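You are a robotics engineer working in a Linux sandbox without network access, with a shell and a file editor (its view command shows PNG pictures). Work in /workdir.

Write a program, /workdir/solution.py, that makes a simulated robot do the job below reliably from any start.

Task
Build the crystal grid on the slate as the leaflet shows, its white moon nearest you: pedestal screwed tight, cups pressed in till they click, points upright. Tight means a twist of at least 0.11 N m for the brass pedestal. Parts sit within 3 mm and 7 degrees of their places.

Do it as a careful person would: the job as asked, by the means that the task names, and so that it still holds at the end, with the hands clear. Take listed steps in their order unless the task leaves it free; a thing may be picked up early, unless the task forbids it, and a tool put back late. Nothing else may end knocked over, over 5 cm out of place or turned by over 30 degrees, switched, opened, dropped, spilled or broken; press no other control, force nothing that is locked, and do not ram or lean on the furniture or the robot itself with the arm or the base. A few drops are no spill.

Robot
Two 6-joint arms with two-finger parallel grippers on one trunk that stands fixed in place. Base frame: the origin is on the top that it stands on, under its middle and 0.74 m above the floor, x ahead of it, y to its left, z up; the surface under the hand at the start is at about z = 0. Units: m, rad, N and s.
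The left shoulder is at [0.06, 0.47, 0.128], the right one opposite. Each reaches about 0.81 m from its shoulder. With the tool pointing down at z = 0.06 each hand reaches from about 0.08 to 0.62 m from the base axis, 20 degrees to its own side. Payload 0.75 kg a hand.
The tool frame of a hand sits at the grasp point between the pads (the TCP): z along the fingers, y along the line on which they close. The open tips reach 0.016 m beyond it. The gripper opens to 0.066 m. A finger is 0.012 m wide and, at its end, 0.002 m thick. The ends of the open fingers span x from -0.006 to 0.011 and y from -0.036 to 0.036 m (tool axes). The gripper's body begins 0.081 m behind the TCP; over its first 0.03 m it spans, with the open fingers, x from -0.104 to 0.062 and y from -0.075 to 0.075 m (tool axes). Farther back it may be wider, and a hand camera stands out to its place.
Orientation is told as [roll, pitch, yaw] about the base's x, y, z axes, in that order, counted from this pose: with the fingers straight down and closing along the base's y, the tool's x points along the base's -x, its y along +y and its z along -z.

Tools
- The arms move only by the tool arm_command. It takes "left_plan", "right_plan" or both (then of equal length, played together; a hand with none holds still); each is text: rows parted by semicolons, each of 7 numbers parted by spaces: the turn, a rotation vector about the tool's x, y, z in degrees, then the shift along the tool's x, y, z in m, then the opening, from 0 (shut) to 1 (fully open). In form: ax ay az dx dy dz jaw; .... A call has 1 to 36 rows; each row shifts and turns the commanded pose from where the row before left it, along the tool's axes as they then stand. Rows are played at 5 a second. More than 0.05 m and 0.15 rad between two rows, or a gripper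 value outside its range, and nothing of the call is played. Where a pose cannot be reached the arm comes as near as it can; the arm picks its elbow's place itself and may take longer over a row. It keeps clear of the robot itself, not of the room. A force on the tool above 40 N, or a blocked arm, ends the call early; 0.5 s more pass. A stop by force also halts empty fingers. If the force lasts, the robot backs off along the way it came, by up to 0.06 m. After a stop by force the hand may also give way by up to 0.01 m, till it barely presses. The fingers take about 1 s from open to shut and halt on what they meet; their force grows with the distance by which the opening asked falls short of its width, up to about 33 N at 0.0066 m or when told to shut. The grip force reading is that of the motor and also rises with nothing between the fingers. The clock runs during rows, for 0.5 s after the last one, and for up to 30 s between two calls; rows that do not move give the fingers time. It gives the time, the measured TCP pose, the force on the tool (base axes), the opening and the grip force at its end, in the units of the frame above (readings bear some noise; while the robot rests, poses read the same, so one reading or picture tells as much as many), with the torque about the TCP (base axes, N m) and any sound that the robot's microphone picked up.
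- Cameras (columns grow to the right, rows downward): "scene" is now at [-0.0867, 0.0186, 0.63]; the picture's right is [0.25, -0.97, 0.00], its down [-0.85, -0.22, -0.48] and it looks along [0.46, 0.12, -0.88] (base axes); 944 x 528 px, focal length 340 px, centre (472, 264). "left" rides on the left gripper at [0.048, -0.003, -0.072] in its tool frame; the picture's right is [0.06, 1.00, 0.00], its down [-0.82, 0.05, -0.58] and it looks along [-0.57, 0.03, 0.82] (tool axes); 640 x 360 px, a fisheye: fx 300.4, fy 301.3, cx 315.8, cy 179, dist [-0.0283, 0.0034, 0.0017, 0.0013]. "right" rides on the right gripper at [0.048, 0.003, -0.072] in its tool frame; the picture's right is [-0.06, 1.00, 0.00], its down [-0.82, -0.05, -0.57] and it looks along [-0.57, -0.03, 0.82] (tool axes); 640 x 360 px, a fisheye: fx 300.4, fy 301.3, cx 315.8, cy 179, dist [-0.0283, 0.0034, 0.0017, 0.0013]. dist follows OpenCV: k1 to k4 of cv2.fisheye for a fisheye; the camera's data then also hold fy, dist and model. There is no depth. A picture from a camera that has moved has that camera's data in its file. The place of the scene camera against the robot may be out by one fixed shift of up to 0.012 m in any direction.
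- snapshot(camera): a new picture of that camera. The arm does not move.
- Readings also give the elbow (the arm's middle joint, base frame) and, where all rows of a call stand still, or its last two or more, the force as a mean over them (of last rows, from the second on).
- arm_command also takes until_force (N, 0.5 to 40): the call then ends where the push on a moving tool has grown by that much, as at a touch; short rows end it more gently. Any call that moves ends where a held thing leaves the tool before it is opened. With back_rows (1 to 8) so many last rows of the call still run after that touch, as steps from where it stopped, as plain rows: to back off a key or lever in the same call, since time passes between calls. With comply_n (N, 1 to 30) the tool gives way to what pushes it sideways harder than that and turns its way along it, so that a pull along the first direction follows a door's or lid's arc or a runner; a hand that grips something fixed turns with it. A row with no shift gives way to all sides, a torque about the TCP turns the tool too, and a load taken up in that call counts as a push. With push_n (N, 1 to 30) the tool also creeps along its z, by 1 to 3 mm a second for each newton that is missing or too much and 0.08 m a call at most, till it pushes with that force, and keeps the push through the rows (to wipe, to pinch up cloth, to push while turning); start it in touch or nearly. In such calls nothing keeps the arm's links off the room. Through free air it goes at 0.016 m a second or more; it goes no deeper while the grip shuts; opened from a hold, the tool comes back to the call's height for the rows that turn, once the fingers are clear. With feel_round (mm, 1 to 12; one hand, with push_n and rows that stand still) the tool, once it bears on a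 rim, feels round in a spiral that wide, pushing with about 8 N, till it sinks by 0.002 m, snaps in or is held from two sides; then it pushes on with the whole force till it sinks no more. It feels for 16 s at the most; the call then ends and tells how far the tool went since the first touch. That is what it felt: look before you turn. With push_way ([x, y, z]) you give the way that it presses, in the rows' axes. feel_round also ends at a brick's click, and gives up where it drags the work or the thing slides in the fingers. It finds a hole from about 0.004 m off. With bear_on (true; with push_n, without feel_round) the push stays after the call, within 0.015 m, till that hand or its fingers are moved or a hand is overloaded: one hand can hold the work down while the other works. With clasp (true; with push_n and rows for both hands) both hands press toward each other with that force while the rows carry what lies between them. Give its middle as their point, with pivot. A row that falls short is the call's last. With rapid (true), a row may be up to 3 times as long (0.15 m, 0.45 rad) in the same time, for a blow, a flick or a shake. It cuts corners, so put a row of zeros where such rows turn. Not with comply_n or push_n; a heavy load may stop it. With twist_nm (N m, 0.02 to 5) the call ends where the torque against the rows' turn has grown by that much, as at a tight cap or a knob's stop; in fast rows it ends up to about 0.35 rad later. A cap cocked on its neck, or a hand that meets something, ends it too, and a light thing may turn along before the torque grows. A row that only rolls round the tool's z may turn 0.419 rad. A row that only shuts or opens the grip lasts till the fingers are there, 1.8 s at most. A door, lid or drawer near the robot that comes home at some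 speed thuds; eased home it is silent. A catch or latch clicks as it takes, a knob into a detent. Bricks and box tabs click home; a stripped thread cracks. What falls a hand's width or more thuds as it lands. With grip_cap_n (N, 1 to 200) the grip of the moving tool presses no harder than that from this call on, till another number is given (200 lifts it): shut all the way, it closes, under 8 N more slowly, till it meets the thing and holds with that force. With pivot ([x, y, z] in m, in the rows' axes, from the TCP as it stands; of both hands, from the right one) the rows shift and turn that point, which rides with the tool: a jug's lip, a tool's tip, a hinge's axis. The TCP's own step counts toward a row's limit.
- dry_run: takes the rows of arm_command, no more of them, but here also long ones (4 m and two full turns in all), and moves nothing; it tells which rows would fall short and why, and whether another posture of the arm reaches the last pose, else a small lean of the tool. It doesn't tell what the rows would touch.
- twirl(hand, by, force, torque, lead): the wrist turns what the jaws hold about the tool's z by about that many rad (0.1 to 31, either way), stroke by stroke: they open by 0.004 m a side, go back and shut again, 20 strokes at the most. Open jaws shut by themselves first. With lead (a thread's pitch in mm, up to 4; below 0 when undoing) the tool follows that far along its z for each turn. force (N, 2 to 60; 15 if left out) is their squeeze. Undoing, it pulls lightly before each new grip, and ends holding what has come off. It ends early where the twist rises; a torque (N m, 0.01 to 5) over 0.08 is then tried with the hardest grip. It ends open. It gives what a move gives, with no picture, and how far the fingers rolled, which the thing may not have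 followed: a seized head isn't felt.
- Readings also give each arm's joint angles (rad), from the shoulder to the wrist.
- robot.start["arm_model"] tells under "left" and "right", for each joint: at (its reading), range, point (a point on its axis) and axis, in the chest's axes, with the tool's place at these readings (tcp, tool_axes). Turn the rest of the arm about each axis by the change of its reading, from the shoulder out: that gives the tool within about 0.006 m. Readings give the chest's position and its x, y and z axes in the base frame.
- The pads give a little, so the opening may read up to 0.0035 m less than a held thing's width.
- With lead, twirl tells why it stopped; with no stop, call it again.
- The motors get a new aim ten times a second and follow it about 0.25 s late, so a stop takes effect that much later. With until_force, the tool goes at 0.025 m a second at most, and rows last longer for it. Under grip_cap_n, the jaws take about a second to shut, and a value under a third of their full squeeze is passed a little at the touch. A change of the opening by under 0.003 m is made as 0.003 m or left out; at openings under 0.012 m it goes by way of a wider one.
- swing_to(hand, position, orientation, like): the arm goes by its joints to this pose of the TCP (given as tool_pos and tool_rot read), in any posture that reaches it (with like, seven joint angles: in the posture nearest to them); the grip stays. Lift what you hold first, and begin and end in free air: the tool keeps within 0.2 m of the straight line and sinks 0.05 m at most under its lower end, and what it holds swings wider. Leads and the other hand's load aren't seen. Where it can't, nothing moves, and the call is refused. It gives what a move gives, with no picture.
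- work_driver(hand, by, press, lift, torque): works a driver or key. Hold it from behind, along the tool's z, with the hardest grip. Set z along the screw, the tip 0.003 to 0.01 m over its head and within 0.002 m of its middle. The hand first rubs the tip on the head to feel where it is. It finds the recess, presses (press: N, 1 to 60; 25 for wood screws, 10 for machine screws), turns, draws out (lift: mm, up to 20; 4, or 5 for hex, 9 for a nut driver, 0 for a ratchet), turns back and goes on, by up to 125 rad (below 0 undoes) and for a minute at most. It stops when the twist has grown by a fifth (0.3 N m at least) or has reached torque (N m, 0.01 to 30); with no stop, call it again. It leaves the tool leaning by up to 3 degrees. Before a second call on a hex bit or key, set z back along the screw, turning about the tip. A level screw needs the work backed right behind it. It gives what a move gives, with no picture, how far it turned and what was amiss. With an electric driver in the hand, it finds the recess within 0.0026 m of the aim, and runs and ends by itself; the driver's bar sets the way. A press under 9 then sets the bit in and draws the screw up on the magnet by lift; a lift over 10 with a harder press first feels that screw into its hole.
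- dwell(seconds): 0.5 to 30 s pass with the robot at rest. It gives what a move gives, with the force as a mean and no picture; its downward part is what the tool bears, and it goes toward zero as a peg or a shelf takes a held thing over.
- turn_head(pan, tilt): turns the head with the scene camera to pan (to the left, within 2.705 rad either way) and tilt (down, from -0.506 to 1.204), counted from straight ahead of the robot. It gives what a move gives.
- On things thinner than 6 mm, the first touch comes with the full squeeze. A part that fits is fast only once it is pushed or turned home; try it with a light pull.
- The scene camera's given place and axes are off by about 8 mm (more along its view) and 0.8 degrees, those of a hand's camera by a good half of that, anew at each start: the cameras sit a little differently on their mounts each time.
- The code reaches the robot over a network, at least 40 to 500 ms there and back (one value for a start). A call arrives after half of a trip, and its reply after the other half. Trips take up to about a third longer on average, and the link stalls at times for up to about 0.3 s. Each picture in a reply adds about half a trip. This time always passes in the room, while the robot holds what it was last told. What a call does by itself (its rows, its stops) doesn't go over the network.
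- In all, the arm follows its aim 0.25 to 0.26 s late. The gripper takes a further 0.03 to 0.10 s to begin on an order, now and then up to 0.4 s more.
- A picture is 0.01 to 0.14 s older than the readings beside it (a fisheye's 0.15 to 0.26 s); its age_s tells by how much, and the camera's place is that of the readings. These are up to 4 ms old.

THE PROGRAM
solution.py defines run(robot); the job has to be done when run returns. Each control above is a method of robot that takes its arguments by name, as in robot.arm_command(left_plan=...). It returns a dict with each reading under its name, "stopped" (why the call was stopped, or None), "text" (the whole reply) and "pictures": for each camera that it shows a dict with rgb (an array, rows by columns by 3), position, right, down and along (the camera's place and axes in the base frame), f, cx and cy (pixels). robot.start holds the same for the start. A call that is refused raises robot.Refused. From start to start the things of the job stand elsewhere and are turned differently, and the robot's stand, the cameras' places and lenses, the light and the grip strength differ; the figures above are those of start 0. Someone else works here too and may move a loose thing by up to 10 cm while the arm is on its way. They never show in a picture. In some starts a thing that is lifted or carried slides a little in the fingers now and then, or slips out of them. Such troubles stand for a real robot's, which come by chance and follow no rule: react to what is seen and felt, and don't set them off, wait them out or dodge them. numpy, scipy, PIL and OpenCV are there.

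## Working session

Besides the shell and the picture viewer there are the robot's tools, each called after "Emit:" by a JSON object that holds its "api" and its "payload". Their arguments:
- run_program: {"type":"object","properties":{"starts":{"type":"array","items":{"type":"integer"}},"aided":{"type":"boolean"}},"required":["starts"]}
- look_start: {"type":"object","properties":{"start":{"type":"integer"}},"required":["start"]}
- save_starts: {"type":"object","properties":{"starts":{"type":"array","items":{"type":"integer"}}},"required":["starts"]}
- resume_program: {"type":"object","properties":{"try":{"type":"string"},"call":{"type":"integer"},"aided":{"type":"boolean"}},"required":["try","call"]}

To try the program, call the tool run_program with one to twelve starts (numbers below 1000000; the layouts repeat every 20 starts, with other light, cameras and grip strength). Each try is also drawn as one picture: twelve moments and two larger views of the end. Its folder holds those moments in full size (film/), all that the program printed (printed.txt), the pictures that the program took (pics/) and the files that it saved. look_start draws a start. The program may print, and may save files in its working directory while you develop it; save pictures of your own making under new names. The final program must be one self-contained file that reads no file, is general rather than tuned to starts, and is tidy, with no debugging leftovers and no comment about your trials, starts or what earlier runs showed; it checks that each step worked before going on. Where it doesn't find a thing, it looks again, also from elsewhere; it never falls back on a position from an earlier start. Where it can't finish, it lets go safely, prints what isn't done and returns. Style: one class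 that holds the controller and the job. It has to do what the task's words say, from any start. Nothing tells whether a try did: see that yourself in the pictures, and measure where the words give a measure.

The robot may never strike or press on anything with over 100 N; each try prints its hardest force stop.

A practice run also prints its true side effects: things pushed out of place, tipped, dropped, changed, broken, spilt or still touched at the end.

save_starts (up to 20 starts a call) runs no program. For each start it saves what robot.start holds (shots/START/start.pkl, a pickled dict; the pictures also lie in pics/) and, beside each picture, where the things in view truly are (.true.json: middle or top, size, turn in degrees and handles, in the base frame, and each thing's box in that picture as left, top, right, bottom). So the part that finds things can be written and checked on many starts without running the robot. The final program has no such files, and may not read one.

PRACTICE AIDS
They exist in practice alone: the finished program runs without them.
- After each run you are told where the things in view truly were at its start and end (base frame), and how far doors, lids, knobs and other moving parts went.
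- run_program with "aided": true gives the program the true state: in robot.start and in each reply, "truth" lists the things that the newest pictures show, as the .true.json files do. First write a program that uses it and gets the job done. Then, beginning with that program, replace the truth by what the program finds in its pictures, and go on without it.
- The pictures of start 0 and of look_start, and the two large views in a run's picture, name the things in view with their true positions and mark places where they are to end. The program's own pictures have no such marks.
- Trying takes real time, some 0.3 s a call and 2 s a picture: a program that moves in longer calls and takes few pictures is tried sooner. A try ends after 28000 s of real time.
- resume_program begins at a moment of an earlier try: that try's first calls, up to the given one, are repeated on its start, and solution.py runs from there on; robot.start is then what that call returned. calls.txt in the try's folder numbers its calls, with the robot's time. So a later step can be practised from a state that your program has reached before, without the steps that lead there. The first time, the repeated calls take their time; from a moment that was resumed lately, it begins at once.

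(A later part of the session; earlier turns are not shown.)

```bash
cd /workdir; wc -l src/*; cat src/10_geom.py src/20_const.py src/30_fun.py
```

```text
   24 src/10_geom.py
   54 src/20_const.py
  267 src/30_fun.py
  222 src/35_see.py
   72 src/40_hand.py
  301 src/50_ctl.py
  522 src/60_job.py
 1462 total
"""Builds the crystal grid on the slate, as the leaflet shows it.

Each arm first learns its errors from the slate's golden pattern. The head finds the parts by their
colours; the hands then measure each part by its edges: where it stands, how it lies in the fingers
and how it sits in the end. A part that has fallen over is turned upright by passing it from one
hand to the other.
"""

import functools
import itertools
from types import SimpleNamespace

import cv2
import numpy as np
from numpy.linalg import inv, norm
from scipy.optimize import linear_sum_assignment
from scipy.spatial import cKDTree
from scipy.spatial.distance import cdist
from scipy.spatial.transform import Rotation

MM = 0.001
DEG = np.pi / 180
AHEAD, LEFT, UP = np.eye(3)

# The robot.
SIDE = {"left": 1, "right": -1}
FINGERS_DOWN = np.diag([-1.0, 1.0, -1.0, 1.0])
FULL_OPENING = 66 * MM
FINGER_TIPS = 16 * MM
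PADS = np.array([1.5, 0, 8]) * MM
REAL_JOINTS = [0, 1, 3, 4, 5, 6]
JOINT_STIFFNESS = np.array([43.0, 265.0, 227.0, 78.0, 37.0, 10.4])
SHOULDER_BACK = 0.47
MOST_LEAN = 46 * DEG
MOST_PITCH = 55 * DEG
FISHEYE_CENTRE_SHIFT = np.array([1.25, 0.8])
# How far an arm's foot (6), its last five joints and its camera's seat (6) may be off.
ARM_DOUBT = np.array([0.03, 0.03, 0.02, 0.015, 0.015, 0.03, 0.02, 0.02, 0.06, 0.06, 0.06,
                      0.005, 0.005, 0.005, 0.008, 0.008, 0.008])

# The slate: its frame lies in the middle of its top, with x pointing away from the moon.
SLATE_RADIUS = 140 * MM
TABLE_LEVEL, MAT_LEVEL = -25 * MM, -16 * MM
SPOKES = np.array([[np.cos(a), np.sin(a), 0.0] for a in np.arange(12) * 30 * DEG])
SOCKETS = 62 * MM * SPOKES[0::2]
HOLES = 108 * MM * SPOKES[1::2]
MOON = -105 * MM * AHEAD + np.vstack([radius * MM * SPOKES for radius in (7, 14, 22)])
GOLD_CIRCLES = np.array([(0, 0, radius * MM) for radius in (61.75, 123.8, 133.8)]
                        + [(x, y, radius * MM) for x, y, _ in SOCKETS for radius in (61.75, 14.2)]
                        + [(x, y, 7.7 * MM) for x, y, _ in HOLES])

# Each colour's range of hue, saturation and brightness, with the slate's grey as the unit.
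COLOURS = {"brass": [(33, 44), (0.6, 1.1), (0.4, 2.2)],
           "pink": [(-30, 8), (0.3, 0.58), (1.05, 3.0)],
           "white": [(-999, 999), (-0.19, 0.19), (1.22, 3.0)],
           "red": [(-3, 15), (0.5, 0.95), (0.7, 2.2)],
           "orange": [(15, 30), (0.6, 1.0), (1.0, 2.9)],
           "yellow": [(40, 52), (0.55, 1.0), (1.25, 2.9)],
           "green": [(85, 147), (0.25, 0.75), (0.5, 2.1)],
           "teal": [(150, 200), (0.28, 0.8), (0.5, 2.1)],
           "blue": [(215, 255), (0.28, 0.85), (0.5, 2.1)],
           "purple": [(258, 305), (0.27, 0.75), (0.45, 2.1)]}

# Seeing.
FAINT_EDGE = 0.008
GOOD_LIKENESS = 0.42
FAIR_LIKENESS = 0.3

# Poses of the left hand; the right one takes their mirror images.
PARKING = np.array([0.34, 0.36, 0.22])
# x, y, z, yaw and lean about x and y over the slate.
CALIBRATION_POSES = [(0.0, 0.08, 0.09, -1.5, 0.25, 0.2), (-0.06, 0.03, 0.07, -0.7, -0.25, -0.2),
                     (-0.04, -0.03, 0.08, 0.5, -0.15, 0.1), (0.03, 0.0, 0.08, 0.0, 0.0, 0.3),
                     (-0.04, 0.04, 0.07, 0.1, 0.25, -0.15), (0.04, 0.05, 0.09, -1.9, -0.25, 0.1),
                     (-0.06, 0.2, 0.13, -1.0, 0.15, -0.1), (0.05, 0.22, 0.14, -1.7, -0.1, 0.0)]
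LOOKOUTS = [(0.1, 0.3), (0.05, 0.12), (-0.1, 0.1), (-0.25, 0.16), (-0.08, 0.28)]
MEETING = np.array([-0.02, 0.0, 0.18])


# ---------------------------------------------------------------- poses and kinematics

def pose(shift=(0, 0, 0), turn=(0, 0, 0)):
    """A 4x4 pose from a shift and a rotation vector."""
    result = np.eye(4)
    result[:3, :3] = cv2.Rodrigues(np.array(turn, float))[0]
    result[:3, 3] = shift
    return result


def apply(frame, points):
    return np.asarray(points) @ frame[:3, :3].T + frame[:3, 3]


def gap(to, start):
    """The shift and the turn, in the outer axes, that lead from one pose to another."""
    turn = Rotation.from_matrix(to[:3, :3] @ start[:3, :3].T).as_rotvec()
    return np.r_[to[:3, 3] - start[:3, 3], turn]


def nudge(start, step):
    """The pose shifted by step[:3] and turned in place by step[3:]; undoes gap."""
    result = pose(start[:3, 3] + step[:3], step[3:])
    result[:3, :3] = result[:3, :3] @ start[:3, :3]
    return result


def raised(frame, height):
    return pose(UP * height) @ frame


def drawn_back(tool, distance, aside=0.0):
    return tool @ pose((0, aside, -distance))


def grid(step, *reaches):
    """Evenly spaced points that reach so far to either side along x, y and z."""
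    counts = np.round(np.divide(reaches, step)).astype(int)
    return step * (np.argwhere(np.ones(2 * counts + 1)) - counts)


def disc(radius, level):
    """Points on the top and down the side of a round slab."""
    points = grid(2 * MM, radius, radius, 6 * MM) + UP * (level - 6 * MM)
    depth = np.minimum(radius - norm(points[:, :2], axis=1), level + MM - points[:, 2])
    return points[(depth >= 0) & (depth < 2 * MM)]


def hand_pose(position, yaw=0.0, lean=(0.0, 0.0)):
    """The tool pointing down with its camera facing along yaw, leant about x and y."""
    return pose(position, (*lean, 0)) @ pose(turn=UP * yaw) @ FINGERS_DOWN


def yaw_of(frame):
    return np.arctan2(-frame[0, 1], frame[1, 1])


def tilt_of(frame):
    return np.arccos(np.clip(frame[2, 2], -1, 1))


def lean_of(tool):
    return tilt_of(tool @ FINGERS_DOWN)


def wrap(angle, period=2 * np.pi):
    return (angle + period / 2) % period - period / 2


def unit(vectors):
    return vectors / (norm(vectors, axis=-1, keepdims=True) + 1e-12)


def slopes(function, size, step=1e-6):
    """A function's value at zero and its Jacobian there."""
    value = function(np.zeros(size))
    return value, np.array([function(e * step) - value for e in np.eye(size)]).T / step


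def forward(chain, angles):
    """The tool's pose in the base frame at these joint angles, and its Jacobian."""
    frame, axes, points = np.eye(4), [], []
    for axis, point, angle in zip(chain.axes, chain.points, angles - chain.angles):
        axes.append(frame[:3, :3] @ axis)
        points.append(apply(frame, point))
        link = pose(turn=axis * angle)
        link[:3, 3] = point - link[:3, :3] @ point
        frame = frame @ link
    tool = frame @ chain.tool
    return tool, np.hstack([np.cross(axes, tool[:3, 3] - points), axes]).T


def inverse(chain, tool, angles):
    """The joint angles near the given ones that put the tool at a pose, or None."""
    for _ in range(40):
        reached, jacobian = forward(chain, angles)
        miss = gap(tool, reached)
        if norm(miss) < 1e-6:
            return angles
        step = np.linalg.solve(jacobian.T @ jacobian + 1e-6 * np.eye(6), jacobian.T @ miss)
        angles = angles + step * min(1.0, 0.4 / np.abs(step).max())
    return None


def level_path(chain, start, end):
    """Postures that keep the TCP near a straight line, however far the wrist has to bend."""
    count = int(np.abs(end - start).max() / 0.08) + 5
    path = np.linspace(start, end, count)
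    line = np.linspace(*(forward(chain, angles)[0][:3, 3] for angles in (start, end)), count)
    # The forearm keeps still while the wrist passes through straight.
    path[:, 3] *= np.interp(abs(path[:, 4]), (0.2, max(min(abs(start[4]), abs(end[4])), 0.3)), (0, 1))
    for angles, position in zip(path, line):
        farthest_back = min(angles[1], 0.2 - SHOULDER_BACK)
        for _ in range(6):
            reached, jacobian = forward(chain, angles)
            angles[:2] += np.linalg.solve(jacobian[:3, :3], position - reached[:3, 3])[:2]
            angles[1] = max(angles[1], farthest_back)
            reached, jacobian = forward(chain, angles)
            angles[2] += (position[2] - reached[2, 3]) / jacobian[2, 2]
    return path


# ---------------------------------------------------------------- cameras

def lens_factor(view, angle):
    return np.polyval([*view.bend[::-1], 1.0], angle ** 2)


def to_pixels(view, points):
    """Where points of the world show in a view."""
    local = (np.asarray(points) - view.pose[:3, 3]) @ view.pose[:3, :3]
    if view.bend is None:
        return local[..., :2] / local[..., 2:] * view.focal + view.centre
    off_axis = norm(local[..., :2], axis=-1, keepdims=True) + 1e-12
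    angle = np.arctan2(off_axis, local[..., 2:])
    return local[..., :2] * angle * lens_factor(view, angle) / off_axis * view.focal + view.centre


def to_rays(view, pixels):
    """Unit rays through pixels, in the camera's axes."""
    flat = (pixels - view.centre) / view.focal
    radius = norm(flat, axis=-1, keepdims=True) + 1e-12
    angle = np.arctan(radius)
    if view.bend is not None:
        for _ in range(6):
            angle = radius / lens_factor(view, angle)
    return np.concatenate([flat * np.sin(angle) / radius, np.cos(angle)], axis=-1)


def sample(image, pixels):
    """An image's values at a 1-D or 2-D array of pixel positions; 0 outside of it."""
    grid = np.asarray(pixels, np.float32)
    if grid.ndim == 2:
        return sample(image, grid[None])[0]
    return cv2.remap(image, grid[..., 0], grid[..., 1], cv2.INTER_LINEAR)


def on_plane(camera, rays):
    """Where rays of a camera meet the plane z = 0."""
    ways = rays @ camera[:3, :3].T
    return camera[:2, 3] - ways[..., :2] * camera[2, 3] / np.minimum(ways[..., 2:], -1e-3)


# ---------------------------------------------------------------- seeing the slate

def gold_lines(view):
    """Rays to the middles of thin golden lines, and to a pixel across and along them."""
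    red, green, blue = cv2.split(view.rgb)
    gold = blur(red + 0.5 * green - 0.7 * blue, 0.7 if view.bend is None else 1.2)
    dx, dy, dxx, dyy, dxy = (cv2.Sobel(gold, cv2.CV_32F, i, j) / (8 if i + j == 1 else 4)
                             for i, j in ((1, 0), (0, 1), (2, 0), (0, 2), (1, 1)))
    spread = np.hypot((dxx - dyy) / 2, dxy)
    across, along = (dxx + dyy) / 2 - spread, (dxx + dyy) / 2 + spread
    angle = 0.5 * np.arctan2(-2 * dxy, dyy - dxx)
    offset = -(dx * np.cos(angle) + dy * np.sin(angle)) / np.minimum(across, -1e-6)
    crest = ((np.abs(offset) < 0.55) & (np.abs(along) < -0.45 * across)
             & (-across > 0.03 * (blur(green, 3) + 15))
             & (blur(red - blue, 1) > blur(red - blue, 4) + 1))
    crest[:3] = crest[-3:] = crest[:, :3] = crest[:, -3:] = False
    normals = np.c_[np.cos(angle[crest]), np.sin(angle[crest])]
    pixels = np.argwhere(crest)[:, ::-1] + normals * offset[crest][:, None]
    return to_rays(view, np.stack([pixels, pixels + normals, pixels + normals[:, ::-1] * (1, -1)]))


def blur(image, sigma):
    return cv2.GaussianBlur(image, (0, 0), sigma)


def search_slate(camera, lines, reach, turns):
    """Poses of the camera over the slate, best first, found by sliding its pattern around."""
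    cell = 2 * MM
    inner, outer = int(SLATE_RADIUS / cell), int((SLATE_RADIUS + reach) / cell)
    cells = np.round(on_plane(camera, lines[0]) / cell).astype(int)
    cells = cells[(np.abs(cells) <= outer).all(axis=1)] + outer
    seen = np.zeros((2 * outer + 1,) * 2, np.float32)
    seen[cells[:, 1], cells[:, 0]] = 1
    seen, found = blur(seen, 1), []
    for turn in turns:
        drawn = np.zeros((2 * inner + 1,) * 2, np.float32)
        middles = GOLD_CIRCLES[:, :2] @ pose(turn=UP * turn)[:2, :2].T / cell + inner
        for middle, radius in zip(middles, GOLD_CIRCLES[:, 2] / cell):
            cv2.circle(drawn, np.round(middle * 16).astype(int), int(radius * 16), 1, shift=4)
        match = cv2.matchTemplate(seen, blur(drawn, 0.7) - blur(drawn, 3), cv2.TM_CCORR)
        _, score, _, corner = cv2.minMaxLoc(match)
        shift = (np.array(corner) + inner - outer) * cell
        found.append((score, inv(pose((*shift, 0), UP * turn)) @ camera))
    return [camera for _, camera in sorted(found, key=lambda item: -item[0])]


def fit_slate(camera, lines):
    """Refines a camera's pose over the slate; also gives how many line pixels agree."""
    agreeing = 0
    for slack in (8, 5, 3, 2, 1.5, 1, 0.6, 0.4, 0.3):
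        near = norm(on_plane(camera, lines[0]), axis=1) < SLATE_RADIUS + 5 * MM
        spot, beside, ahead = on_plane(camera, lines[:, near])
        tangent = unit(ahead - spot)
        pixel = np.abs(((beside - spot) * tangent[:, ::-1] * (1, -1)).sum(axis=1)) + 1e-9
        spokes = spot[:, None] - GOLD_CIRCLES[:, :2]
        length = np.hypot(spokes[..., 0], spokes[..., 1])
        askew = np.abs(np.einsum("pcx,px->pc", spokes, tangent)) / length
        cost = np.abs(length - GOLD_CIRCLES[:, 2]) + 0.05 * np.maximum(askew - 0.25, 0)
        miss = cost.min(axis=1) / pixel
        keep = miss < 4 * slack
        if keep.sum() < 30:
            return camera, 0
        circles, rays = GOLD_CIRCLES[cost.argmin(axis=1)[keep]], lines[0, near][keep]
        weight = 1 / (1 + (miss[keep] / slack) ** 2) / pixel[keep]
        value, jacobian = slopes(lambda step: weight * (
            norm(on_plane(nudge(camera, step), rays) - circles[:, :2], axis=1) - circles[:, 2]), 6)
        damping = np.diag([3e4] * 3 + [3e3] * 3) * slack ** 2
        camera = nudge(camera, -np.linalg.solve(jacobian.T @ jacobian + damping, jacobian.T @ value))
        agreeing = int((miss < 0.7).sum())
    return camera, agreeing


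def find_slate(view, expected, reach, turns):
    """The slate's pose in the world as a view shows it, and how many line pixels agree."""
    lines = gold_lines(view)
    guesses = [inv(expected) @ view.pose]
    if reach:
        guesses = search_slate(guesses[0], lines, reach, turns)[:2]
    camera, agreeing = max((fit_slate(guess, lines) for guess in guesses), key=lambda fit: fit[1])
    if reach:
        camera, agreeing = fit_slate(camera, lines)
    return view.pose @ inv(camera), agreeing


def given_pose(picture):
    axes = np.transpose([picture["right"], picture["down"], picture["along"]])
    return pose(picture["position"], Rotation.from_matrix(axes).as_rotvec())


def make_view(picture, camera, **facts):
    """A picture together with its lens and the camera's true pose."""
    rgb, bend = picture["rgb"].astype(np.float32), picture.get("dist")
    centre = np.array([picture["cx"], picture["cy"]])
    return SimpleNamespace(rgb=rgb, contrast=contrast_of(rgb), pose=camera, bend=bend,
                           focal=np.array([picture["f"], picture.get("fy", picture["f"])]),
                           centre=centre - 0.5 if bend is None else centre + FISHEYE_CENTRE_SHIFT,
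                           **facts)


def slate_grey(view):
    """The colour in which a view shows the bare slate."""
    points = np.vstack([radius * MM * SPOKES for radius in (30, 40, 88, 95, 117)])
    return np.median(sample(view.rgb, to_pixels(view, points))[in_sight(view, points)], axis=0)
```

```bash
cd /workdir; cat src/50_ctl.py
```

```text
class CrystalGrid:
    """Drives the two arms and builds the grid. Its world frame is the slate's at the start."""

    def __init__(self, robot):
        self.robot = robot
        self.readings = dict(robot.start)
        self.clicks = 0
        self.arms = {name: self.describe_arm(name) for name in SIDE}
        self.head = SimpleNamespace(foot=np.eye(4), grey=None)
        self.slate = np.eye(4)
        self.leaflet = self.fixtures = np.zeros((0, 3))
        self.chance = np.random.default_rng(0)
        self.parts = [SimpleNamespace(name=f"{colour} {shape.name}", shape=shape, colour=colour,
                                      seat=pose(place + UP * shape.seated), where=None,
                                      not_at=[], strayed=False, fixed=False, done=False, setbacks=0)
                      for shape, colours, places in STEPS for colour, place in zip(colours, places)]

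    # ------------------------------------------------------------ the controller

    def describe_arm(self, name):
        start = self.robot.start
        model = start["arm_model"][name]
        chest = np.array(start["chest position"])
        tool = pose(chest + model["tcp"],
                    Rotation.from_matrix(np.transpose(model["tool_axes"])).as_rotvec())
        chain = SimpleNamespace(axes=unit(np.array(model["axis"])[REAL_JOINTS]),
                                points=np.array(model["point"])[REAL_JOINTS] + chest,
                                angles=np.array(model["at"])[REAL_JOINTS],
                                limits=np.array(model["range"])[REAL_JOINTS], tool=tool)
        mount = inv(self.read_tool(name)) @ given_pose(start["pictures"][name])
        return SimpleNamespace(
            name=name, side=SIDE[name], chain=chain, given_mount=mount,
            foot=np.eye(4), offsets=np.zeros(6), mount=mount, grey=None,
            angles=chain.angles, aim=chain.angles, aim_known=False, heading=np.zeros(6), bias=np.zeros(6),
            opening=FULL_OPENING, parked=False, part=None, held=None, tries=0)

    def read_tool(self, name):
        turn = Rotation.from_euler("xyz", self.readings[name + "_tool_rot"]).as_rotvec()
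        return pose(self.readings[name + "_tool_pos"], turn) @ FINGERS_DOWN

    def call(self, control, **arguments):
        try:
            reply = getattr(self.robot, control)(**arguments)
        except self.robot.Refused as refusal:
            raise Setback(f"{control} was refused: {refusal}") from refusal
        self.readings.update(reply)
        self.clicks += any(line.startswith("heard") and ("snap" in line or "click" in line)
                           for line in reply["text"].splitlines())
        for name, arm in self.arms.items():
            coarse = np.array(self.readings[name + "_joint angles"])[REAL_JOINTS]
            fine = inverse(arm.chain, self.read_tool(name), coarse)
            arm.angles = coarse if fine is None or np.abs(fine - coarse).max() > 0.05 else fine
        return reply

    def check(self, arm, reply):
        """Makes sure that a move ran to its end, and that nothing has left the fingers."""
        trouble = reply["stopped"]
        if trouble or "out of reach" in reply["text"]:
            arm.aim, arm.aim_known = arm.angles - self.trail(arm, arm.angles, 0), False
            trouble = trouble or f"the {arm.name} arm fell short"
        for hand in self.arms.values():
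            if hand.part and self.width(hand) < 10 * MM:
                trouble = f"it slipped out of the {hand.name} hand"
                self.lose(hand.part)
                hand.part = None
        if trouble:
            raise Setback(trouble)

    def tool(self, arm, angles=None):
        """Where the tool truly is in the world, now or at other joint readings."""
        return arm.foot @ forward(arm.chain, (arm.angles if angles is None else angles) + arm.offsets)[0]

    def width(self, arm):
        return self.readings[arm.name + "_width"]

    def bears_down(self, arm):
        return self.readings[arm.name + "_force"][2] > 8

    def other(self, arm):
        return next(other for other in self.arms.values() if other is not arm)

    def solve(self, arm, tool, near):
        """The joint readings at which the tool truly is at this pose; None if out of reach."""
        angles = inverse(arm.chain, inv(arm.foot) @ tool, near + arm.offsets)
        if angles is None:
            return None
        angles = angles - arm.offsets
        low, high = arm.chain.limits.T
        within = ((angles > low + 0.08) & (angles < high - 0.08)).all()
        return angles if within and angles[1] > -SHOULDER_BACK else None

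    def posture(self, arm, tool, wrist=1.5):
        """Joint readings for a pose with the arm neither stretched nor folded far back, or None."""
        facing = wrap(self.bearing(arm, tool) - self.bearing(arm, arm.foot @ arm.chain.tool))
        first = arm.chain.angles[0] + arm.chain.axes[0, 2] * facing
        angles = self.solve(arm, tool, np.array([first, 0.2, 1.6, 0, wrist, 0]))
        at_ease = (angles is not None and angles[1] > 0.1 - SHOULDER_BACK and angles[2] > 0.6
                   and abs(angles[4]) > 0.3 and abs(angles[5]) < 2.85)
        return angles if at_ease else None

    def bearing(self, arm, where):
        """The direction from an arm's shoulder to a pose."""
        way = where[:3, 3] - apply(arm.foot, arm.chain.points[0])
        return np.arctan2(way[1], way[0])

    def trail(self, arm, angles, heading):
        """How far the joints rest from their aim, by weight and by friction."""
        reach = norm(forward(arm.chain, angles)[0][:2, 3] - arm.chain.points[0, :2])
        sag = np.array([0, 40 * reach, 10, 0, 0, 0])
        friction = np.array([4, 22 * reach, 7, 1.5, 2, 4.5])
        return (sag - friction * heading) / 1000 + arm.bias

    def play(self, arm, aims):
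        """Leads the arm's aim through these joint angles, in rows as long as are allowed."""
        rows, last = [], arm.aim
        for aim in aims:
            way = forward(arm.chain, (last + aim) / 2)[1] @ (aim - last)
            most = 0.14 if np.any(aim[:5] != last[:5]) else 0.4
            count = int(max(norm(way[:3]) / 0.047, norm(way[3:]) / most)) + 1
            for ahead in np.linspace(last, aim, count + 1)[1:]:
                step = gap(inv(forward(arm.chain, last)[0]) @ forward(arm.chain, ahead)[0], np.eye(4))
                row = [*step[3:] / DEG, *step[:3], arm.opening / FULL_OPENING]
                rows.append((" ".join(f"{value:.6f}" for value in row), ahead))
                last = ahead
        arm.parked = False
        for first in range(0, len(rows), 36):
            plan, reached = zip(*rows[first:first + 36])
            reply = self.call("arm_command", **{arm.name + "_plan": "; ".join(plan)})
            arm.aim = reached[-1]
            self.check(arm, reply)

    def move(self, arm, *goals, speed=0.2, rest=0, free=True):
        """Takes the tool along straight lines through true poses."""
        start, angles, aims = self.tool(arm), arm.angles, []
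        for goal in goals:
            way = gap(goal, start)
            count = int(max(norm(way[:3]) / min(speed / 5, 0.036), norm(way[3:]) / 0.11)) + 1
            for index in range(1, count + 1):
                ahead = self.solve(arm, nudge(start, way * index / count), angles)
                if ahead is None:
                    raise Setback(f"the {arm.name} arm does not reach there")
                arm.heading = np.clip((ahead - angles) * count / 0.002, -1, 1)
                aims.append(ahead - self.trail(arm, ahead, arm.heading))
                angles = ahead
            start = goal
        self.play(arm, aims + aims[-1:] * rest)
        if free and not self.bears_down(arm):
            arm.bias = np.clip(arm.bias + 0.4 * (arm.angles - angles), -0.02, 0.02)

    def settle(self, arm, goal, within=0.6 * MM):
        """Inches the tool onto a pose that it has nearly reached, unless it meets something."""
        for _ in range(6):
            miss = gap(inv(goal) @ self.tool(arm), np.eye(4))
            there = norm(miss[:2]) < within and abs(miss[2]) < within + MM and norm(miss[3:]) < DEG
            if there or self.bears_down(arm):
                return
            self.move(arm, goal, speed=0.05)

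    def press(self, arm, goal, *forces):
        """Aims beyond a pose so that the soft joints push down there with these forces, one a row."""
        angles = inverse(arm.chain, inv(arm.foot) @ goal, arm.angles + arm.offsets) - arm.offsets
        lever = UP @ arm.foot[:3, :3] @ forward(arm.chain, angles + arm.offsets)[1][:3]
        rest = angles - self.trail(arm, angles, arm.heading)
        self.play(arm, [rest - lever * force / JOINT_STIFFNESS for force in forces])

    def grip(self, arm, opening):
        arm.opening = min(opening, FULL_OPENING)
        self.play(arm, [arm.aim])

    def swing(self, arm, angles):
        """Goes to a posture by the joints, which also makes the arm's aim known."""
        aim = angles - self.trail(arm, angles, 0)
        tool = forward(arm.chain, aim)[0]
        turn = Rotation.from_matrix((tool @ FINGERS_DOWN)[:3, :3]).as_euler("xyz")
        reply = self.call("swing_to", hand=arm.name, position=tool[:3, 3].tolist(),
                          orientation=turn.tolist(), like=np.insert(aim, 2, 0).tolist())
        arm.aim, arm.aim_known, arm.parked = aim, True, False
        self.check(arm, reply)

    def sweep(self, arm, end):
        aims = [angles - self.trail(arm, angles, 0) for angles in level_path(arm.chain, arm.angles, end)]
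        self.play(arm, aims[1:] + aims[-1:] * 2)
        print('  sweep', end * 10, (arm.angles - end) * 1e3, np.abs(np.diff(aims, axis=0)).max(axis=0) * 100) #DBG

    def look(self, arm=None):
        """A new view from a hand's camera, or from the head's."""
        name = arm.name if arm else "scene"
        picture = self.call("snapshot", camera=name)["pictures"][name]
        if arm is None:
            return make_view(picture, self.head.foot @ given_pose(picture), grey=self.head.grey, tool=None)
        tool = self.tool(arm)
        return make_view(picture, tool @ arm.mount, grey=arm.grey, tool=tool, width=self.width(arm))

    def calibrate(self, arm):
        """Learns the arm's and its camera's errors from views of the slate."""
        sightings, greys, foot, errors = [], [], arm.foot, np.zeros(len(ARM_DOUBT))

        def adopt(values):
            arm.foot = nudge(np.eye(4), values[:6]) @ foot
            arm.offsets = np.r_[0, values[6:11]]
            arm.mount = nudge(arm.given_mount, values[11:])

        def misses(step):
            adopt(errors + step)
            return np.concatenate([(errors + step) / ARM_DOUBT] + [
                gap(camera @ inv(arm.mount), self.tool(arm, angles)) * trust
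                / np.repeat([0.15 * MM, 0.05 * DEG], 3) for angles, camera, trust in sightings])

        for x, y, z, yaw, roll, pitch in CALIBRATION_POSES:
            self.move(arm, hand_pose((x, y * arm.side, z), yaw * arm.side, (roll * arm.side, pitch)), rest=2)
            view = self.look(arm)
            slate, agreeing = find_slate(view, self.slate, 0.06, np.arange(-2, 3) * 3 * DEG)
            if agreeing > 500 and (len(sightings) < 4 or norm(slate[:3, 3]) < 5 * MM):
                view.pose = inv(slate) @ view.pose
                sightings.append((arm.angles, view.pose, min(1.0, agreeing / 2000)))
                greys.append(slate_grey(view))
                for _ in range(3):
                    value, jacobian = slopes(misses, len(errors))
                    errors -= np.linalg.lstsq(jacobian, value, rcond=None)[0]
                adopt(errors)
            print(arm.name, agreeing, gap(slate, np.eye(4)) * U, round((misses(0) ** 2).sum())) #DBG
        if len(sightings) < 5 or norm(misses(0)) > 30:
            adopt(0 * errors)
            raise Setback(f"the {arm.name} hand does not see the slate clearly")
        arm.grey = np.median(greys, axis=0)

    # ------------------------------------------------------------ moving about

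    def surroundings(self, without=None):
        """Points on everything that the hands have to keep clear of, and the level below it."""
        points = [self.fixtures, self.leaflet, apply(self.slate, disc(SLATE_RADIUS, 0))]
        points += [apply(part.where, part.shape.skin) for part in self.parts
                   if part.where is not None and part is not without]
        floor = min(MAT_LEVEL, apply(without.where, without.shape.skin)[:, 2].min()) if without else MAT_LEVEL
        return cKDTree(np.vstack(points), balanced_tree=False), max(floor, TABLE_LEVEL)

    def gaps(self, balls, tools, surroundings):
        """How far each ball of a hand is from the surroundings at some tool poses."""
        tree, floor = surroundings
        middles = np.array([apply(tool, balls[:, :3]) for tool in tools])
        distances = tree.query(middles, distance_upper_bound=0.04)[0]
        return np.minimum(distances, middles[..., 2] - floor) - balls[:, 3]

    def choose(self, arm, tools, openings, without=None, extra=0):
        """Which of some tool poses is the handiest that is within reach and clear of things."""
        leans = np.array([lean_of(tool) for tool in tools])
        twists = np.abs([wrap(yaw_of(tool) - self.bearing(arm, tool)) for tool in tools])
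        costs = np.where(leans < MOST_LEAN, 3 * leans + 0.3 * twists + extra, np.inf)
        openings, surroundings = np.broadcast_to(openings, len(tools)), self.surroundings(without)
        best, least = None, 15
        for index in np.argsort(costs):
            if costs[index] > least:
                break
            way_in = [drawn_back(tools[index], distance) for distance in (0, 10 * MM, 25 * MM)]
            gaps = self.gaps(hand_balls(openings[index]), way_in, surroundings)
            cost = costs[index] + crowding(gaps.min(axis=0))
            if cost < least and all(self.posture(arm, tool) is not None for tool in way_in[::2]):
                best, least = index, cost
        if best is None:
            raise Setback(f"the {arm.name} hand does not get there")
        print('  choose %.2f of %.2f lean %.0f yaw %.0f' % (costs[best], least, tilt_of(tools[best] @ FINGERS_DOWN) / DEG, wrap(yaw_of(tools[best]) - self.bearing(arm, tools[best])) / DEG)) #DBG
        return best

    def ease(self, arm, tool):
        """The pose leant toward or away from the shoulder by as little as it takes to reach it."""
        across = pose(turn=UP * self.bearing(arm, tool))[:3, 1]
        for lean in sorted(np.arange(-42, 43, 3) * DEG, key=abs):
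            leant = nudge(tool, np.r_[0, 0, 0, across * lean])
            if self.posture(arm, leant) is not None:
                return leant
        raise Setback(f"the {arm.name} arm does not reach there")

    def travel(self, arm, goal):
        """Takes the hand and its load up, across as low as is clear, and down to a pose."""
        goal, balls, surroundings = self.ease(arm, goal), hand_balls(self.width(arm)), self.surroundings()
        if arm.part:
            balls = np.vstack([balls, np.c_[apply(arm.held, arm.part.shape.skin[:150]), np.zeros(150)]])
        if arm.angles[4] < 0.3 or lean_of(self.tool(arm)) > MOST_LEAN + 3 * DEG:
            self.sweep(arm, self.posture(arm, self.ease(arm, raised(goal, MEETING[2] - goal[2, 3]))))
        end = self.posture(arm, goal)
        count = int(max(norm(gap(goal, self.tool(arm))[:3]) / 0.025, np.abs(end - arm.angles).max() / 0.1)) + 2
        path = [self.tool(arm, angles) for angles in np.linspace(arm.angles, end, count)]
        levels = np.linspace(path[0][2, 3], goal[2, 3], count)
        for plateau in np.arange(min(levels.min(), 0.15), 0.16, 0.008):
            route = [raised(tool, max(level, plateau) - tool[2, 3]) for tool, level in zip(path, levels)]
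            if self.gaps(balls, route, surroundings).min() > 14 * MM:
                break
        speed = 0.1 if arm.part and arm.part.shape.rolls else 0.2
        self.move(arm, *(self.ease(arm, tool) for tool in route), goal, speed=speed, rest=2)

    def parking(self, arm):
        return arm.foot @ hand_pose(PARKING * (1, arm.side, 1))

    def park(self, arm):
        if not arm.parked and self.tool(arm)[2, 3] > MEETING[2] - 0.03:
            self.sweep(arm, self.posture(arm, self.parking(arm)))
        elif not arm.parked:
            self.travel(arm, self.parking(arm))
        arm.parked = True
```

```bash
cd /workdir; sed -n 1,270p src/60_job.py
```

```text
    # ------------------------------------------------------------ keeping track of things

    def lose(self, part):
        part.where, part.strayed, part.done = None, True, False

    def track_slate(self, view, reach=0.0):
        """Follows the slate, which is loose, and the parts on it; tells whether it was seen."""
        slate, agreeing = find_slate(view, self.slate, reach, np.arange(-10, 10) * 3 * DEG)
        print('  slate', gap(slate, np.eye(4)) * U, agreeing) #DBG
        by_hand = view.tool is not None
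        seen = agreeing > (500 if by_hand else 250)
        if seen and (by_hand or np.abs(apply(slate, HOLES) - apply(self.slate, HOLES)).max() > 8 * MM):
            self.slate = pose(slate[:3, 3], UP * yaw_of(slate))
            for part in self.parts:
                if part.done or part.fixed:
                    part.where = self.slate @ part.seat
        return seen

    def tinted(self, view, part):
        """Rates a view's pixels: 1 with a part's colour, -0.5 without, 0 where other things are."""
        view.tint = 1.5 * colour_match(view, part.colour) - 0.5
        others = [apply(other.where, 1.1 * other.shape.skin) for other in self.parts
                  if other is not part and other.where is not None]
        for points in filter(len, others + [apply(self.slate, MOON), self.leaflet]):
            cv2.fillConvexPoly(view.tint, cv2.convexHull(np.round(to_pixels(view, points)).astype(np.int32)), 0)
        return view

    def spot(self, view, part):
        """Looks all over a view for a part's colour and size, and notes roughly where it is."""
        shape = part.shape
        turns = [0 * UP] + [90 * DEG * spoke for spoke in SPOKES[:6] if part.strayed]
        poses = [pose(blob, turn) for blob in find_blobs(self.tinted(view, part), shape)
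                 if all(norm(blob[:2] - place) > 20 * MM for place in part.not_at) for turn in turns]
        if poses:
            bare = part.strayed | (shape.skin[:, 2] > shape.rack - shape.stored + 3 * MM)
            shown = SimpleNamespace(skin=shape.skin[bare], radius=shape.radius)
            where, = best_shifts(cover, [view], shown, poses, grid(2 * MM, 16 * MM, 16 * MM, 0), 1)
            print('  spot', part.name, where[:3, 3] / MM, len(poses), '%.2f' % cover([view], shown, where)[0]); self.sc = cover([view], shown, where)[0] #DBG
            if cover([view], shown, where)[0] > 0.15:
                part.where = where

    def lost_parts(self):
        """The parts to look for, those with the most telling colours first."""
        carried = [arm.part for arm in self.arms.values()]
        lost = [part for part in self.parts if part.where is None and not any(part is other for other in carried)]
        return sorted(lost, key=lambda part: part.colour == "brass")

    def survey(self):
        """Checks from the head that the parts are where they were, and finds those that aren't."""
        for arm in self.arms.values():
            self.park(arm)
        view = self.look()
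        self.tag(what='scene') #DBG
        self.track_slate(view, 0.12)
        for part in self.parts:
            if part.where is not None and not part.fixed:
                nearby = grid(2 * MM, 4 * MM, 4 * MM, 0)
                if cover([self.tinted(view, part)], part.shape, part.where, nearby).max() < 0.1:
                    print('  gone', part.name) #DBG
                    self.lose(part)
        for part in self.lost_parts():
            self.spot(view, part)

    def scout(self, wanted):
        """Looks over the table with each hand in turn, till the wanted parts are found."""
        for arm, (x, y) in itertools.product(self.arms.values(), LOOKOUTS):
            if all(part.where is not None for part in wanted):
                return
            self.park(self.other(arm))
            view = self.view_of(arm, np.array([x, y * arm.side, 0]), 0.15, 0)
            for part in self.lost_parts():
                self.spot(view, part)
        missing = [part for part in wanted if part.where is None]
        for part in missing:
            part.not_at.clear()
        if missing:
            raise Setback("not to be seen: " + ", ".join(part.name for part in missing))

    def view_of(self, arm, position, distance, aside):
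        """Looks at a position with a hand, from above and from a little to one side."""
        tools = [drawn_back(tool, distance, aside) for tool in tools_at(position)]
        self.travel(arm, tools[self.choose(arm, tools, arm.opening)])
        return self.look(arm)

    def study(self, arm, part):
        """Measures a part's pose: by one view where it stands as expected, else by three."""
        shape, views = part.shape, []
        for aside in (-0.06, 0.06, 0):
            views.append(self.tinted(self.view_of(arm, part.where[:3, 3], 0.075, aside * arm.side), part))
            self.tag(what='far', where=part.where) #DBG
            if not part.strayed:
                where, score = search_part(views, shape, spins(shape, part.where),
                                           grid(1.2 * MM, 12 * MM, 12 * MM, 0), spread((3, 3, 0.3), (0.5, 0.5, 5)))
                print('  far ', gap(where, part.where) * U, '%.2f %.2f' % (score, cover(views, shape, where)[0])); self.tag(where=where) #DBG
                if score > GOOD_LIKENESS:
                    break
                part.strayed = True
        else:
            where, score = search_fallen_part(views, shape, part.where[:3, 3])
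            print('  STUDY', part.name, where[:3, 3] / MM, 'tilt %.0f' % (tilt_of(where) / DEG), '%.2f %.2f' % (score, cover(views, shape, where)[0])); self.tag(what='study', where=where, rough=part.where) #DBG
        if score < FAIR_LIKENESS or cover(views, shape, where)[0] < -0.2:
            part.not_at.append(part.where[:2, 3])
            self.lose(part)
            raise Setback("it is not where it was seen")
        part.where = pose(where[:3, 3]) if shape.rolls else where
        return views

    def check_hold(self, arm):
        """Measures how a part lies in the fingers, where it may have slid; gives the view."""
        view, shape = self.look(arm), arm.part.shape
        doubt = spread((2, 0.5, 2), (0.5, 4, 0.5), view.tool)
        where, score = search_part([view], shape, [view.tool @ arm.held], grid(MM, 0, 0, 0), doubt)
        slid = [view.tool @ pose(PADS, LEFT * pitch * DEG) @ pose(-PADS) @ spun
                for pitch in range(-30, 31, 6) for spun in spins(shape, arm.held)[::4]]
        shifts = grid(1.2 * MM, 12 * MM, 0, 12 * MM) @ view.tool[:3, :3].T
        elsewhere, other_score = search_part([view], shape, slid, shifts, doubt, 4)
        print('  held', gap(FINGERS_DOWN @ arm.held, np.eye(4))[:3] / MM, '->', gap(inv(view.tool) @ where, arm.held) * U, '%.2f' % score, '|', gap(inv(view.tool) @ elsewhere, arm.held) * U, '%.2f' % other_score, 'w %.1f' % (view.width * 1e3), 'SLID' if other_score > 1.2 * score else ''); self.tag(what='held', where=where, elsewhere=elsewhere, held=arm.held) #DBG
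        arm.held = inv(view.tool) @ (elsewhere if other_score > 1.2 * score else where)
        return view

    # ------------------------------------------------------------ taking a part

    def take(self, arm, part, where, held, views):
        """From close by, measures a part once more and grips it in the given way."""
        shape, views = part.shape, views + [self.look(arm)]
        w0 = where #DBG
        where, _ = search_part(views, shape, [where], grid(1.2 * MM, 4 * MM, 4 * MM, 4 * MM),
                               spread(3, 5 if part.strayed else (0.5, 0.5, 5)))
        print('  near', gap(where, w0) * U, '%.2f' % likeness(views[-1:], shape, where)[0]); self.tag(what='near', where=where) #DBG
        if likeness(views[-1:], shape, where)[0] < FAIR_LIKENESS:
            raise Setback("it has moved")
        goal = where @ inv(held)
        self.move(arm, goal, speed=0.05)
        self.settle(arm, goal, 0.8 * MM)
        self.say('at grasp', arm, goal) #DBG
        self.grip(arm, 0)
        self.say('gripped', arm, goal) #DBG
        if not 12 * MM < self.width(arm) < grasp_of(shape, held)[1] + 6 * MM:
            raise Setback("the fingers missed it")
        arm.part, arm.held, arm.tries, part.where = part, held.copy(), 0, None
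        arm.held[[0, 2], 3] = (inv(self.tool(arm)) @ where)[[0, 2], 3]

    def hold_costs(self, arm, part, ways):
        """What each way to hold a part costs; a seat that is far off takes a leaning hand."""
        over_seat = raised(self.slate @ part.seat, 0.07)
        lean = lean_of(self.ease(arm, hand_pose(over_seat[:3, 3], self.bearing(arm, over_seat))))
        costs = np.array([awkwardness(part.shape, held) for held in ways])
        if lean > DEG and not part.shape.rolls:
            costs += [30 * max(1.2 * lean + held[0, 2], 0) * (pitch_of(held) < MOST_PITCH) for held in ways]
        return costs + self.chance.uniform(0, 0.3 * part.setbacks, len(ways))

    def pick(self, arm, part, views):
        """Lifts a part in the best way that the things around it allow."""
        shape = part.shape
        ways = ways_to_hold(shape, np.arange(-180, 180, 6) * DEG, (0, 3 * MM)) + ways_to_pinch()
        tools = [part.where @ inv(held) for held in ways]
        openings = [min(grasp_of(shape, held)[1] + (12 if part.strayed else 18) * MM, FULL_OPENING)
                    for held in ways]
        costs = self.hold_costs(arm, part, ways)
        best = self.choose(arm, tools, openings, part, costs)
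        print('  grip pitch %.0f cost %.2f' % (pitch_of(ways[best]) / DEG, costs[best]), 'ENDS' * bool(by_its_ends(shape, ways[best]))) #DBG
        arm.opening = openings[best]
        self.travel(arm, drawn_back(tools[best], 25 * MM))
        self.take(arm, part, part.where, ways[best], views)
        self.move(arm, raised(self.tool(arm), 20 * MM), speed=0.05, free=False)

    def set_down(self, arm):
        """Lays the held part gently on the mat, where there is the most room around it."""
        part = arm.part
        places = grid(10 * MM, 0.1, 0.11, 0) + (0, 0.22 * arm.side, MAT_LEVEL)
        place = places[self.surroundings()[0].query(places)[0].argmax()]
        lying = FINGERS_DOWN @ arm.held
        lying[:3, 3] = 0
        lying = pose(place - UP * apply(lying, part.shape.skin)[:, 2].min()) @ lying
        tools = [nudge(lying, np.r_[0, 0, 0, UP * spin * DEG]) @ inv(arm.held) for spin in range(0, 360, 15)]
        goal = tools[self.choose(arm, tools, self.width(arm) + 15 * MM)]
        self.travel(arm, raised(goal, 20 * MM))
        self.move(arm, goal, speed=0.02, free=False)
        part.where, part.strayed = goal @ arm.held, True
        self.let_go(arm)
        self.back_off(arm)

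    def plan_meeting(self, giver, taker, held):
        """Postures in which one hand offers its part over the slate and the other looks at it."""
        taking = giver.held @ inv(held)
        facing, plans = taking[:3, 2], []
        between = UP + facing + 0.2 * AHEAD * (facing[2] < -0.95)
        level = Rotation.align_vectors([-giver.side * LEFT, -UP], unit(np.array([UP - facing, between])))[0]
        for lean, roll, yaw in itertools.product((-0.7, 0, 0.7), (-0.3, 0, 0.3), (-0.4, 0, 0.4)):
            offer = (pose(MEETING, UP * yaw) @ pose(turn=(roll, lean, 0)) @ pose(turn=level.as_rotvec())
                     @ pose(-giver.held[:3, 3]))
            if max(lean_of(offer), lean_of(offer @ taking)) > 100 * DEG:
                continue
            for wrist, other_wrist in itertools.product((1, -1), repeat=2):
                postures = [self.posture(giver, offer, wrist),
                            self.posture(taker, drawn_back(offer @ taking, 0.07, 0.04), other_wrist),
                            self.posture(taker, offer @ taking, other_wrist),
                            self.posture(giver, drawn_back(offer, 0.05), wrist)]
                if all(angles is not None for angles in postures):
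                    strain = sum(abs(angles[3]) + 1 / abs(np.sin(angles[4])) for angles in postures)
                    strain += 2 * norm(postures[1] - postures[2]) + self.chance.uniform(0, giver.part.setbacks)
                    plans.append((strain, postures))
        for _, (offering, looking, gripping, leaving) in sorted(plans, key=lambda plan: plan[0]):
            print('  meeting', len(plans), '%.1f' % _, offering, looking) #DBG
            if self.way_is_free(taker, looking, offering) and self.way_is_free(giver, leaving, gripping):
                return offering, looking
        return None

    def way_is_free(self, arm, angles, other_angles):
        """Whether a hand gets from a posture to its parking place well clear of the other one."""
        other = self.tool(self.other(arm), other_angles)
        return all(gaps_between_hands(self.tool(arm, step), 0.04, other, 0.04).min() > 15 * MM
                   for step in level_path(arm.chain, angles, self.posture(arm, self.parking(arm))))

    def hand_over(self, giver):
        """Passes a part to the other hand, which takes it by its top."""
        part, shape, taker = giver.part, giver.part.shape, self.other(giver)
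        self.travel(giver, hand_pose(MEETING + LEFT * giver.side * 0.12, self.bearing(giver, pose(MEETING))))
        self.check_hold(giver)
        self.grip(taker, shape.top[1] + 12 * MM)
        ways = ways_to_hold(shape, np.arange(-28, 29, 7) * DEG)
        costs = self.hold_costs(taker, part, ways)
        costs += [crowding(gaps_between_hands(inv(held), taker.opening, inv(giver.held), self.width(giver)))
                  for held in ways]
        for index in np.argsort(costs)[:8]:
            held = ways[index]
            print('  handover cost %.2f' % costs[index], 'pitch %.0f %.0f' % (pitch_of(giver.held) / DEG, pitch_of(held) / DEG), giver.held[:3, 2]) #DBG
            if meeting := self.plan_meeting(giver, taker, held):
                break
        else:
            raise Setback("the hands do not meet")
        for arm, angles in zip((giver, taker), meeting):
            self.sweep(arm, angles)
        self.check_hold(giver)
        view = self.look(taker)
        shifts = grid(1.2 * MM, 12 * MM, 12 * MM, 0) @ view.tool[:3, :3].T
        where, score = search_part([view], shape, [self.tool(giver) @ giver.held], shifts,
                                   spread((3, 3, 1), 3, view.tool))
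        print('  offered', gap(where, self.tool(giver) @ giver.held) * U, '%.2f' % score); self.tag(what='offered', where=where, expected=self.tool(giver) @ giver.held) #DBG
        self.move(taker, drawn_back(where @ inv(held), 30 * MM), speed=0.1, rest=2)
        self.take(taker, part, where, held, [view])
        self.look(giver); self.tag(what='both') #DBG
        giver.part = None
        self.back_off(giver)
        self.park(giver)

    # ------------------------------------------------------------ seating a part

    def seating(self, arm):
        """The handiest pose of the held part in its seat, in the slate's frame."""
        part, shape, seat = arm.part, arm.part.shape, self.slate @ arm.part.seat
        if shape.rolls:
            tools = tools_at(seat[:3, 3], arm.held[:3, 3])
        else:
            tools = [seat @ pose(turn=UP * spin * DEG) @ inv(arm.held)
                     for spin in range(0, 360, 60 if shape is POINT else 15)]
        extra = self.chance.uniform(0, 0.3 * part.setbacks, len(tools))
        best = self.choose(arm, [raised(tool, 3 * MM) for tool in tools], self.width(arm) + 14 * MM, extra=extra)
        return inv(self.slate) @ tools[best] @ arm.held

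    def line_up(self, arm):
        """Holds the part just over its seat; gives the tool's pose for the seated part."""
        place, shape = self.seating(arm), arm.part.shape
        self.travel(arm, raised(self.slate @ place @ inv(arm.held), shape.entry + 18 * MM))
        view = self.check_hold(arm)
        if not self.track_slate(view):
            self.survey()
            raise Setback("the slate is not where it was")
        goal = self.slate @ (self.seating(arm) if shape.rolls else place) @ inv(arm.held)
        self.move(arm, raised(goal, shape.entry + 3 * MM), speed=0.05)
```

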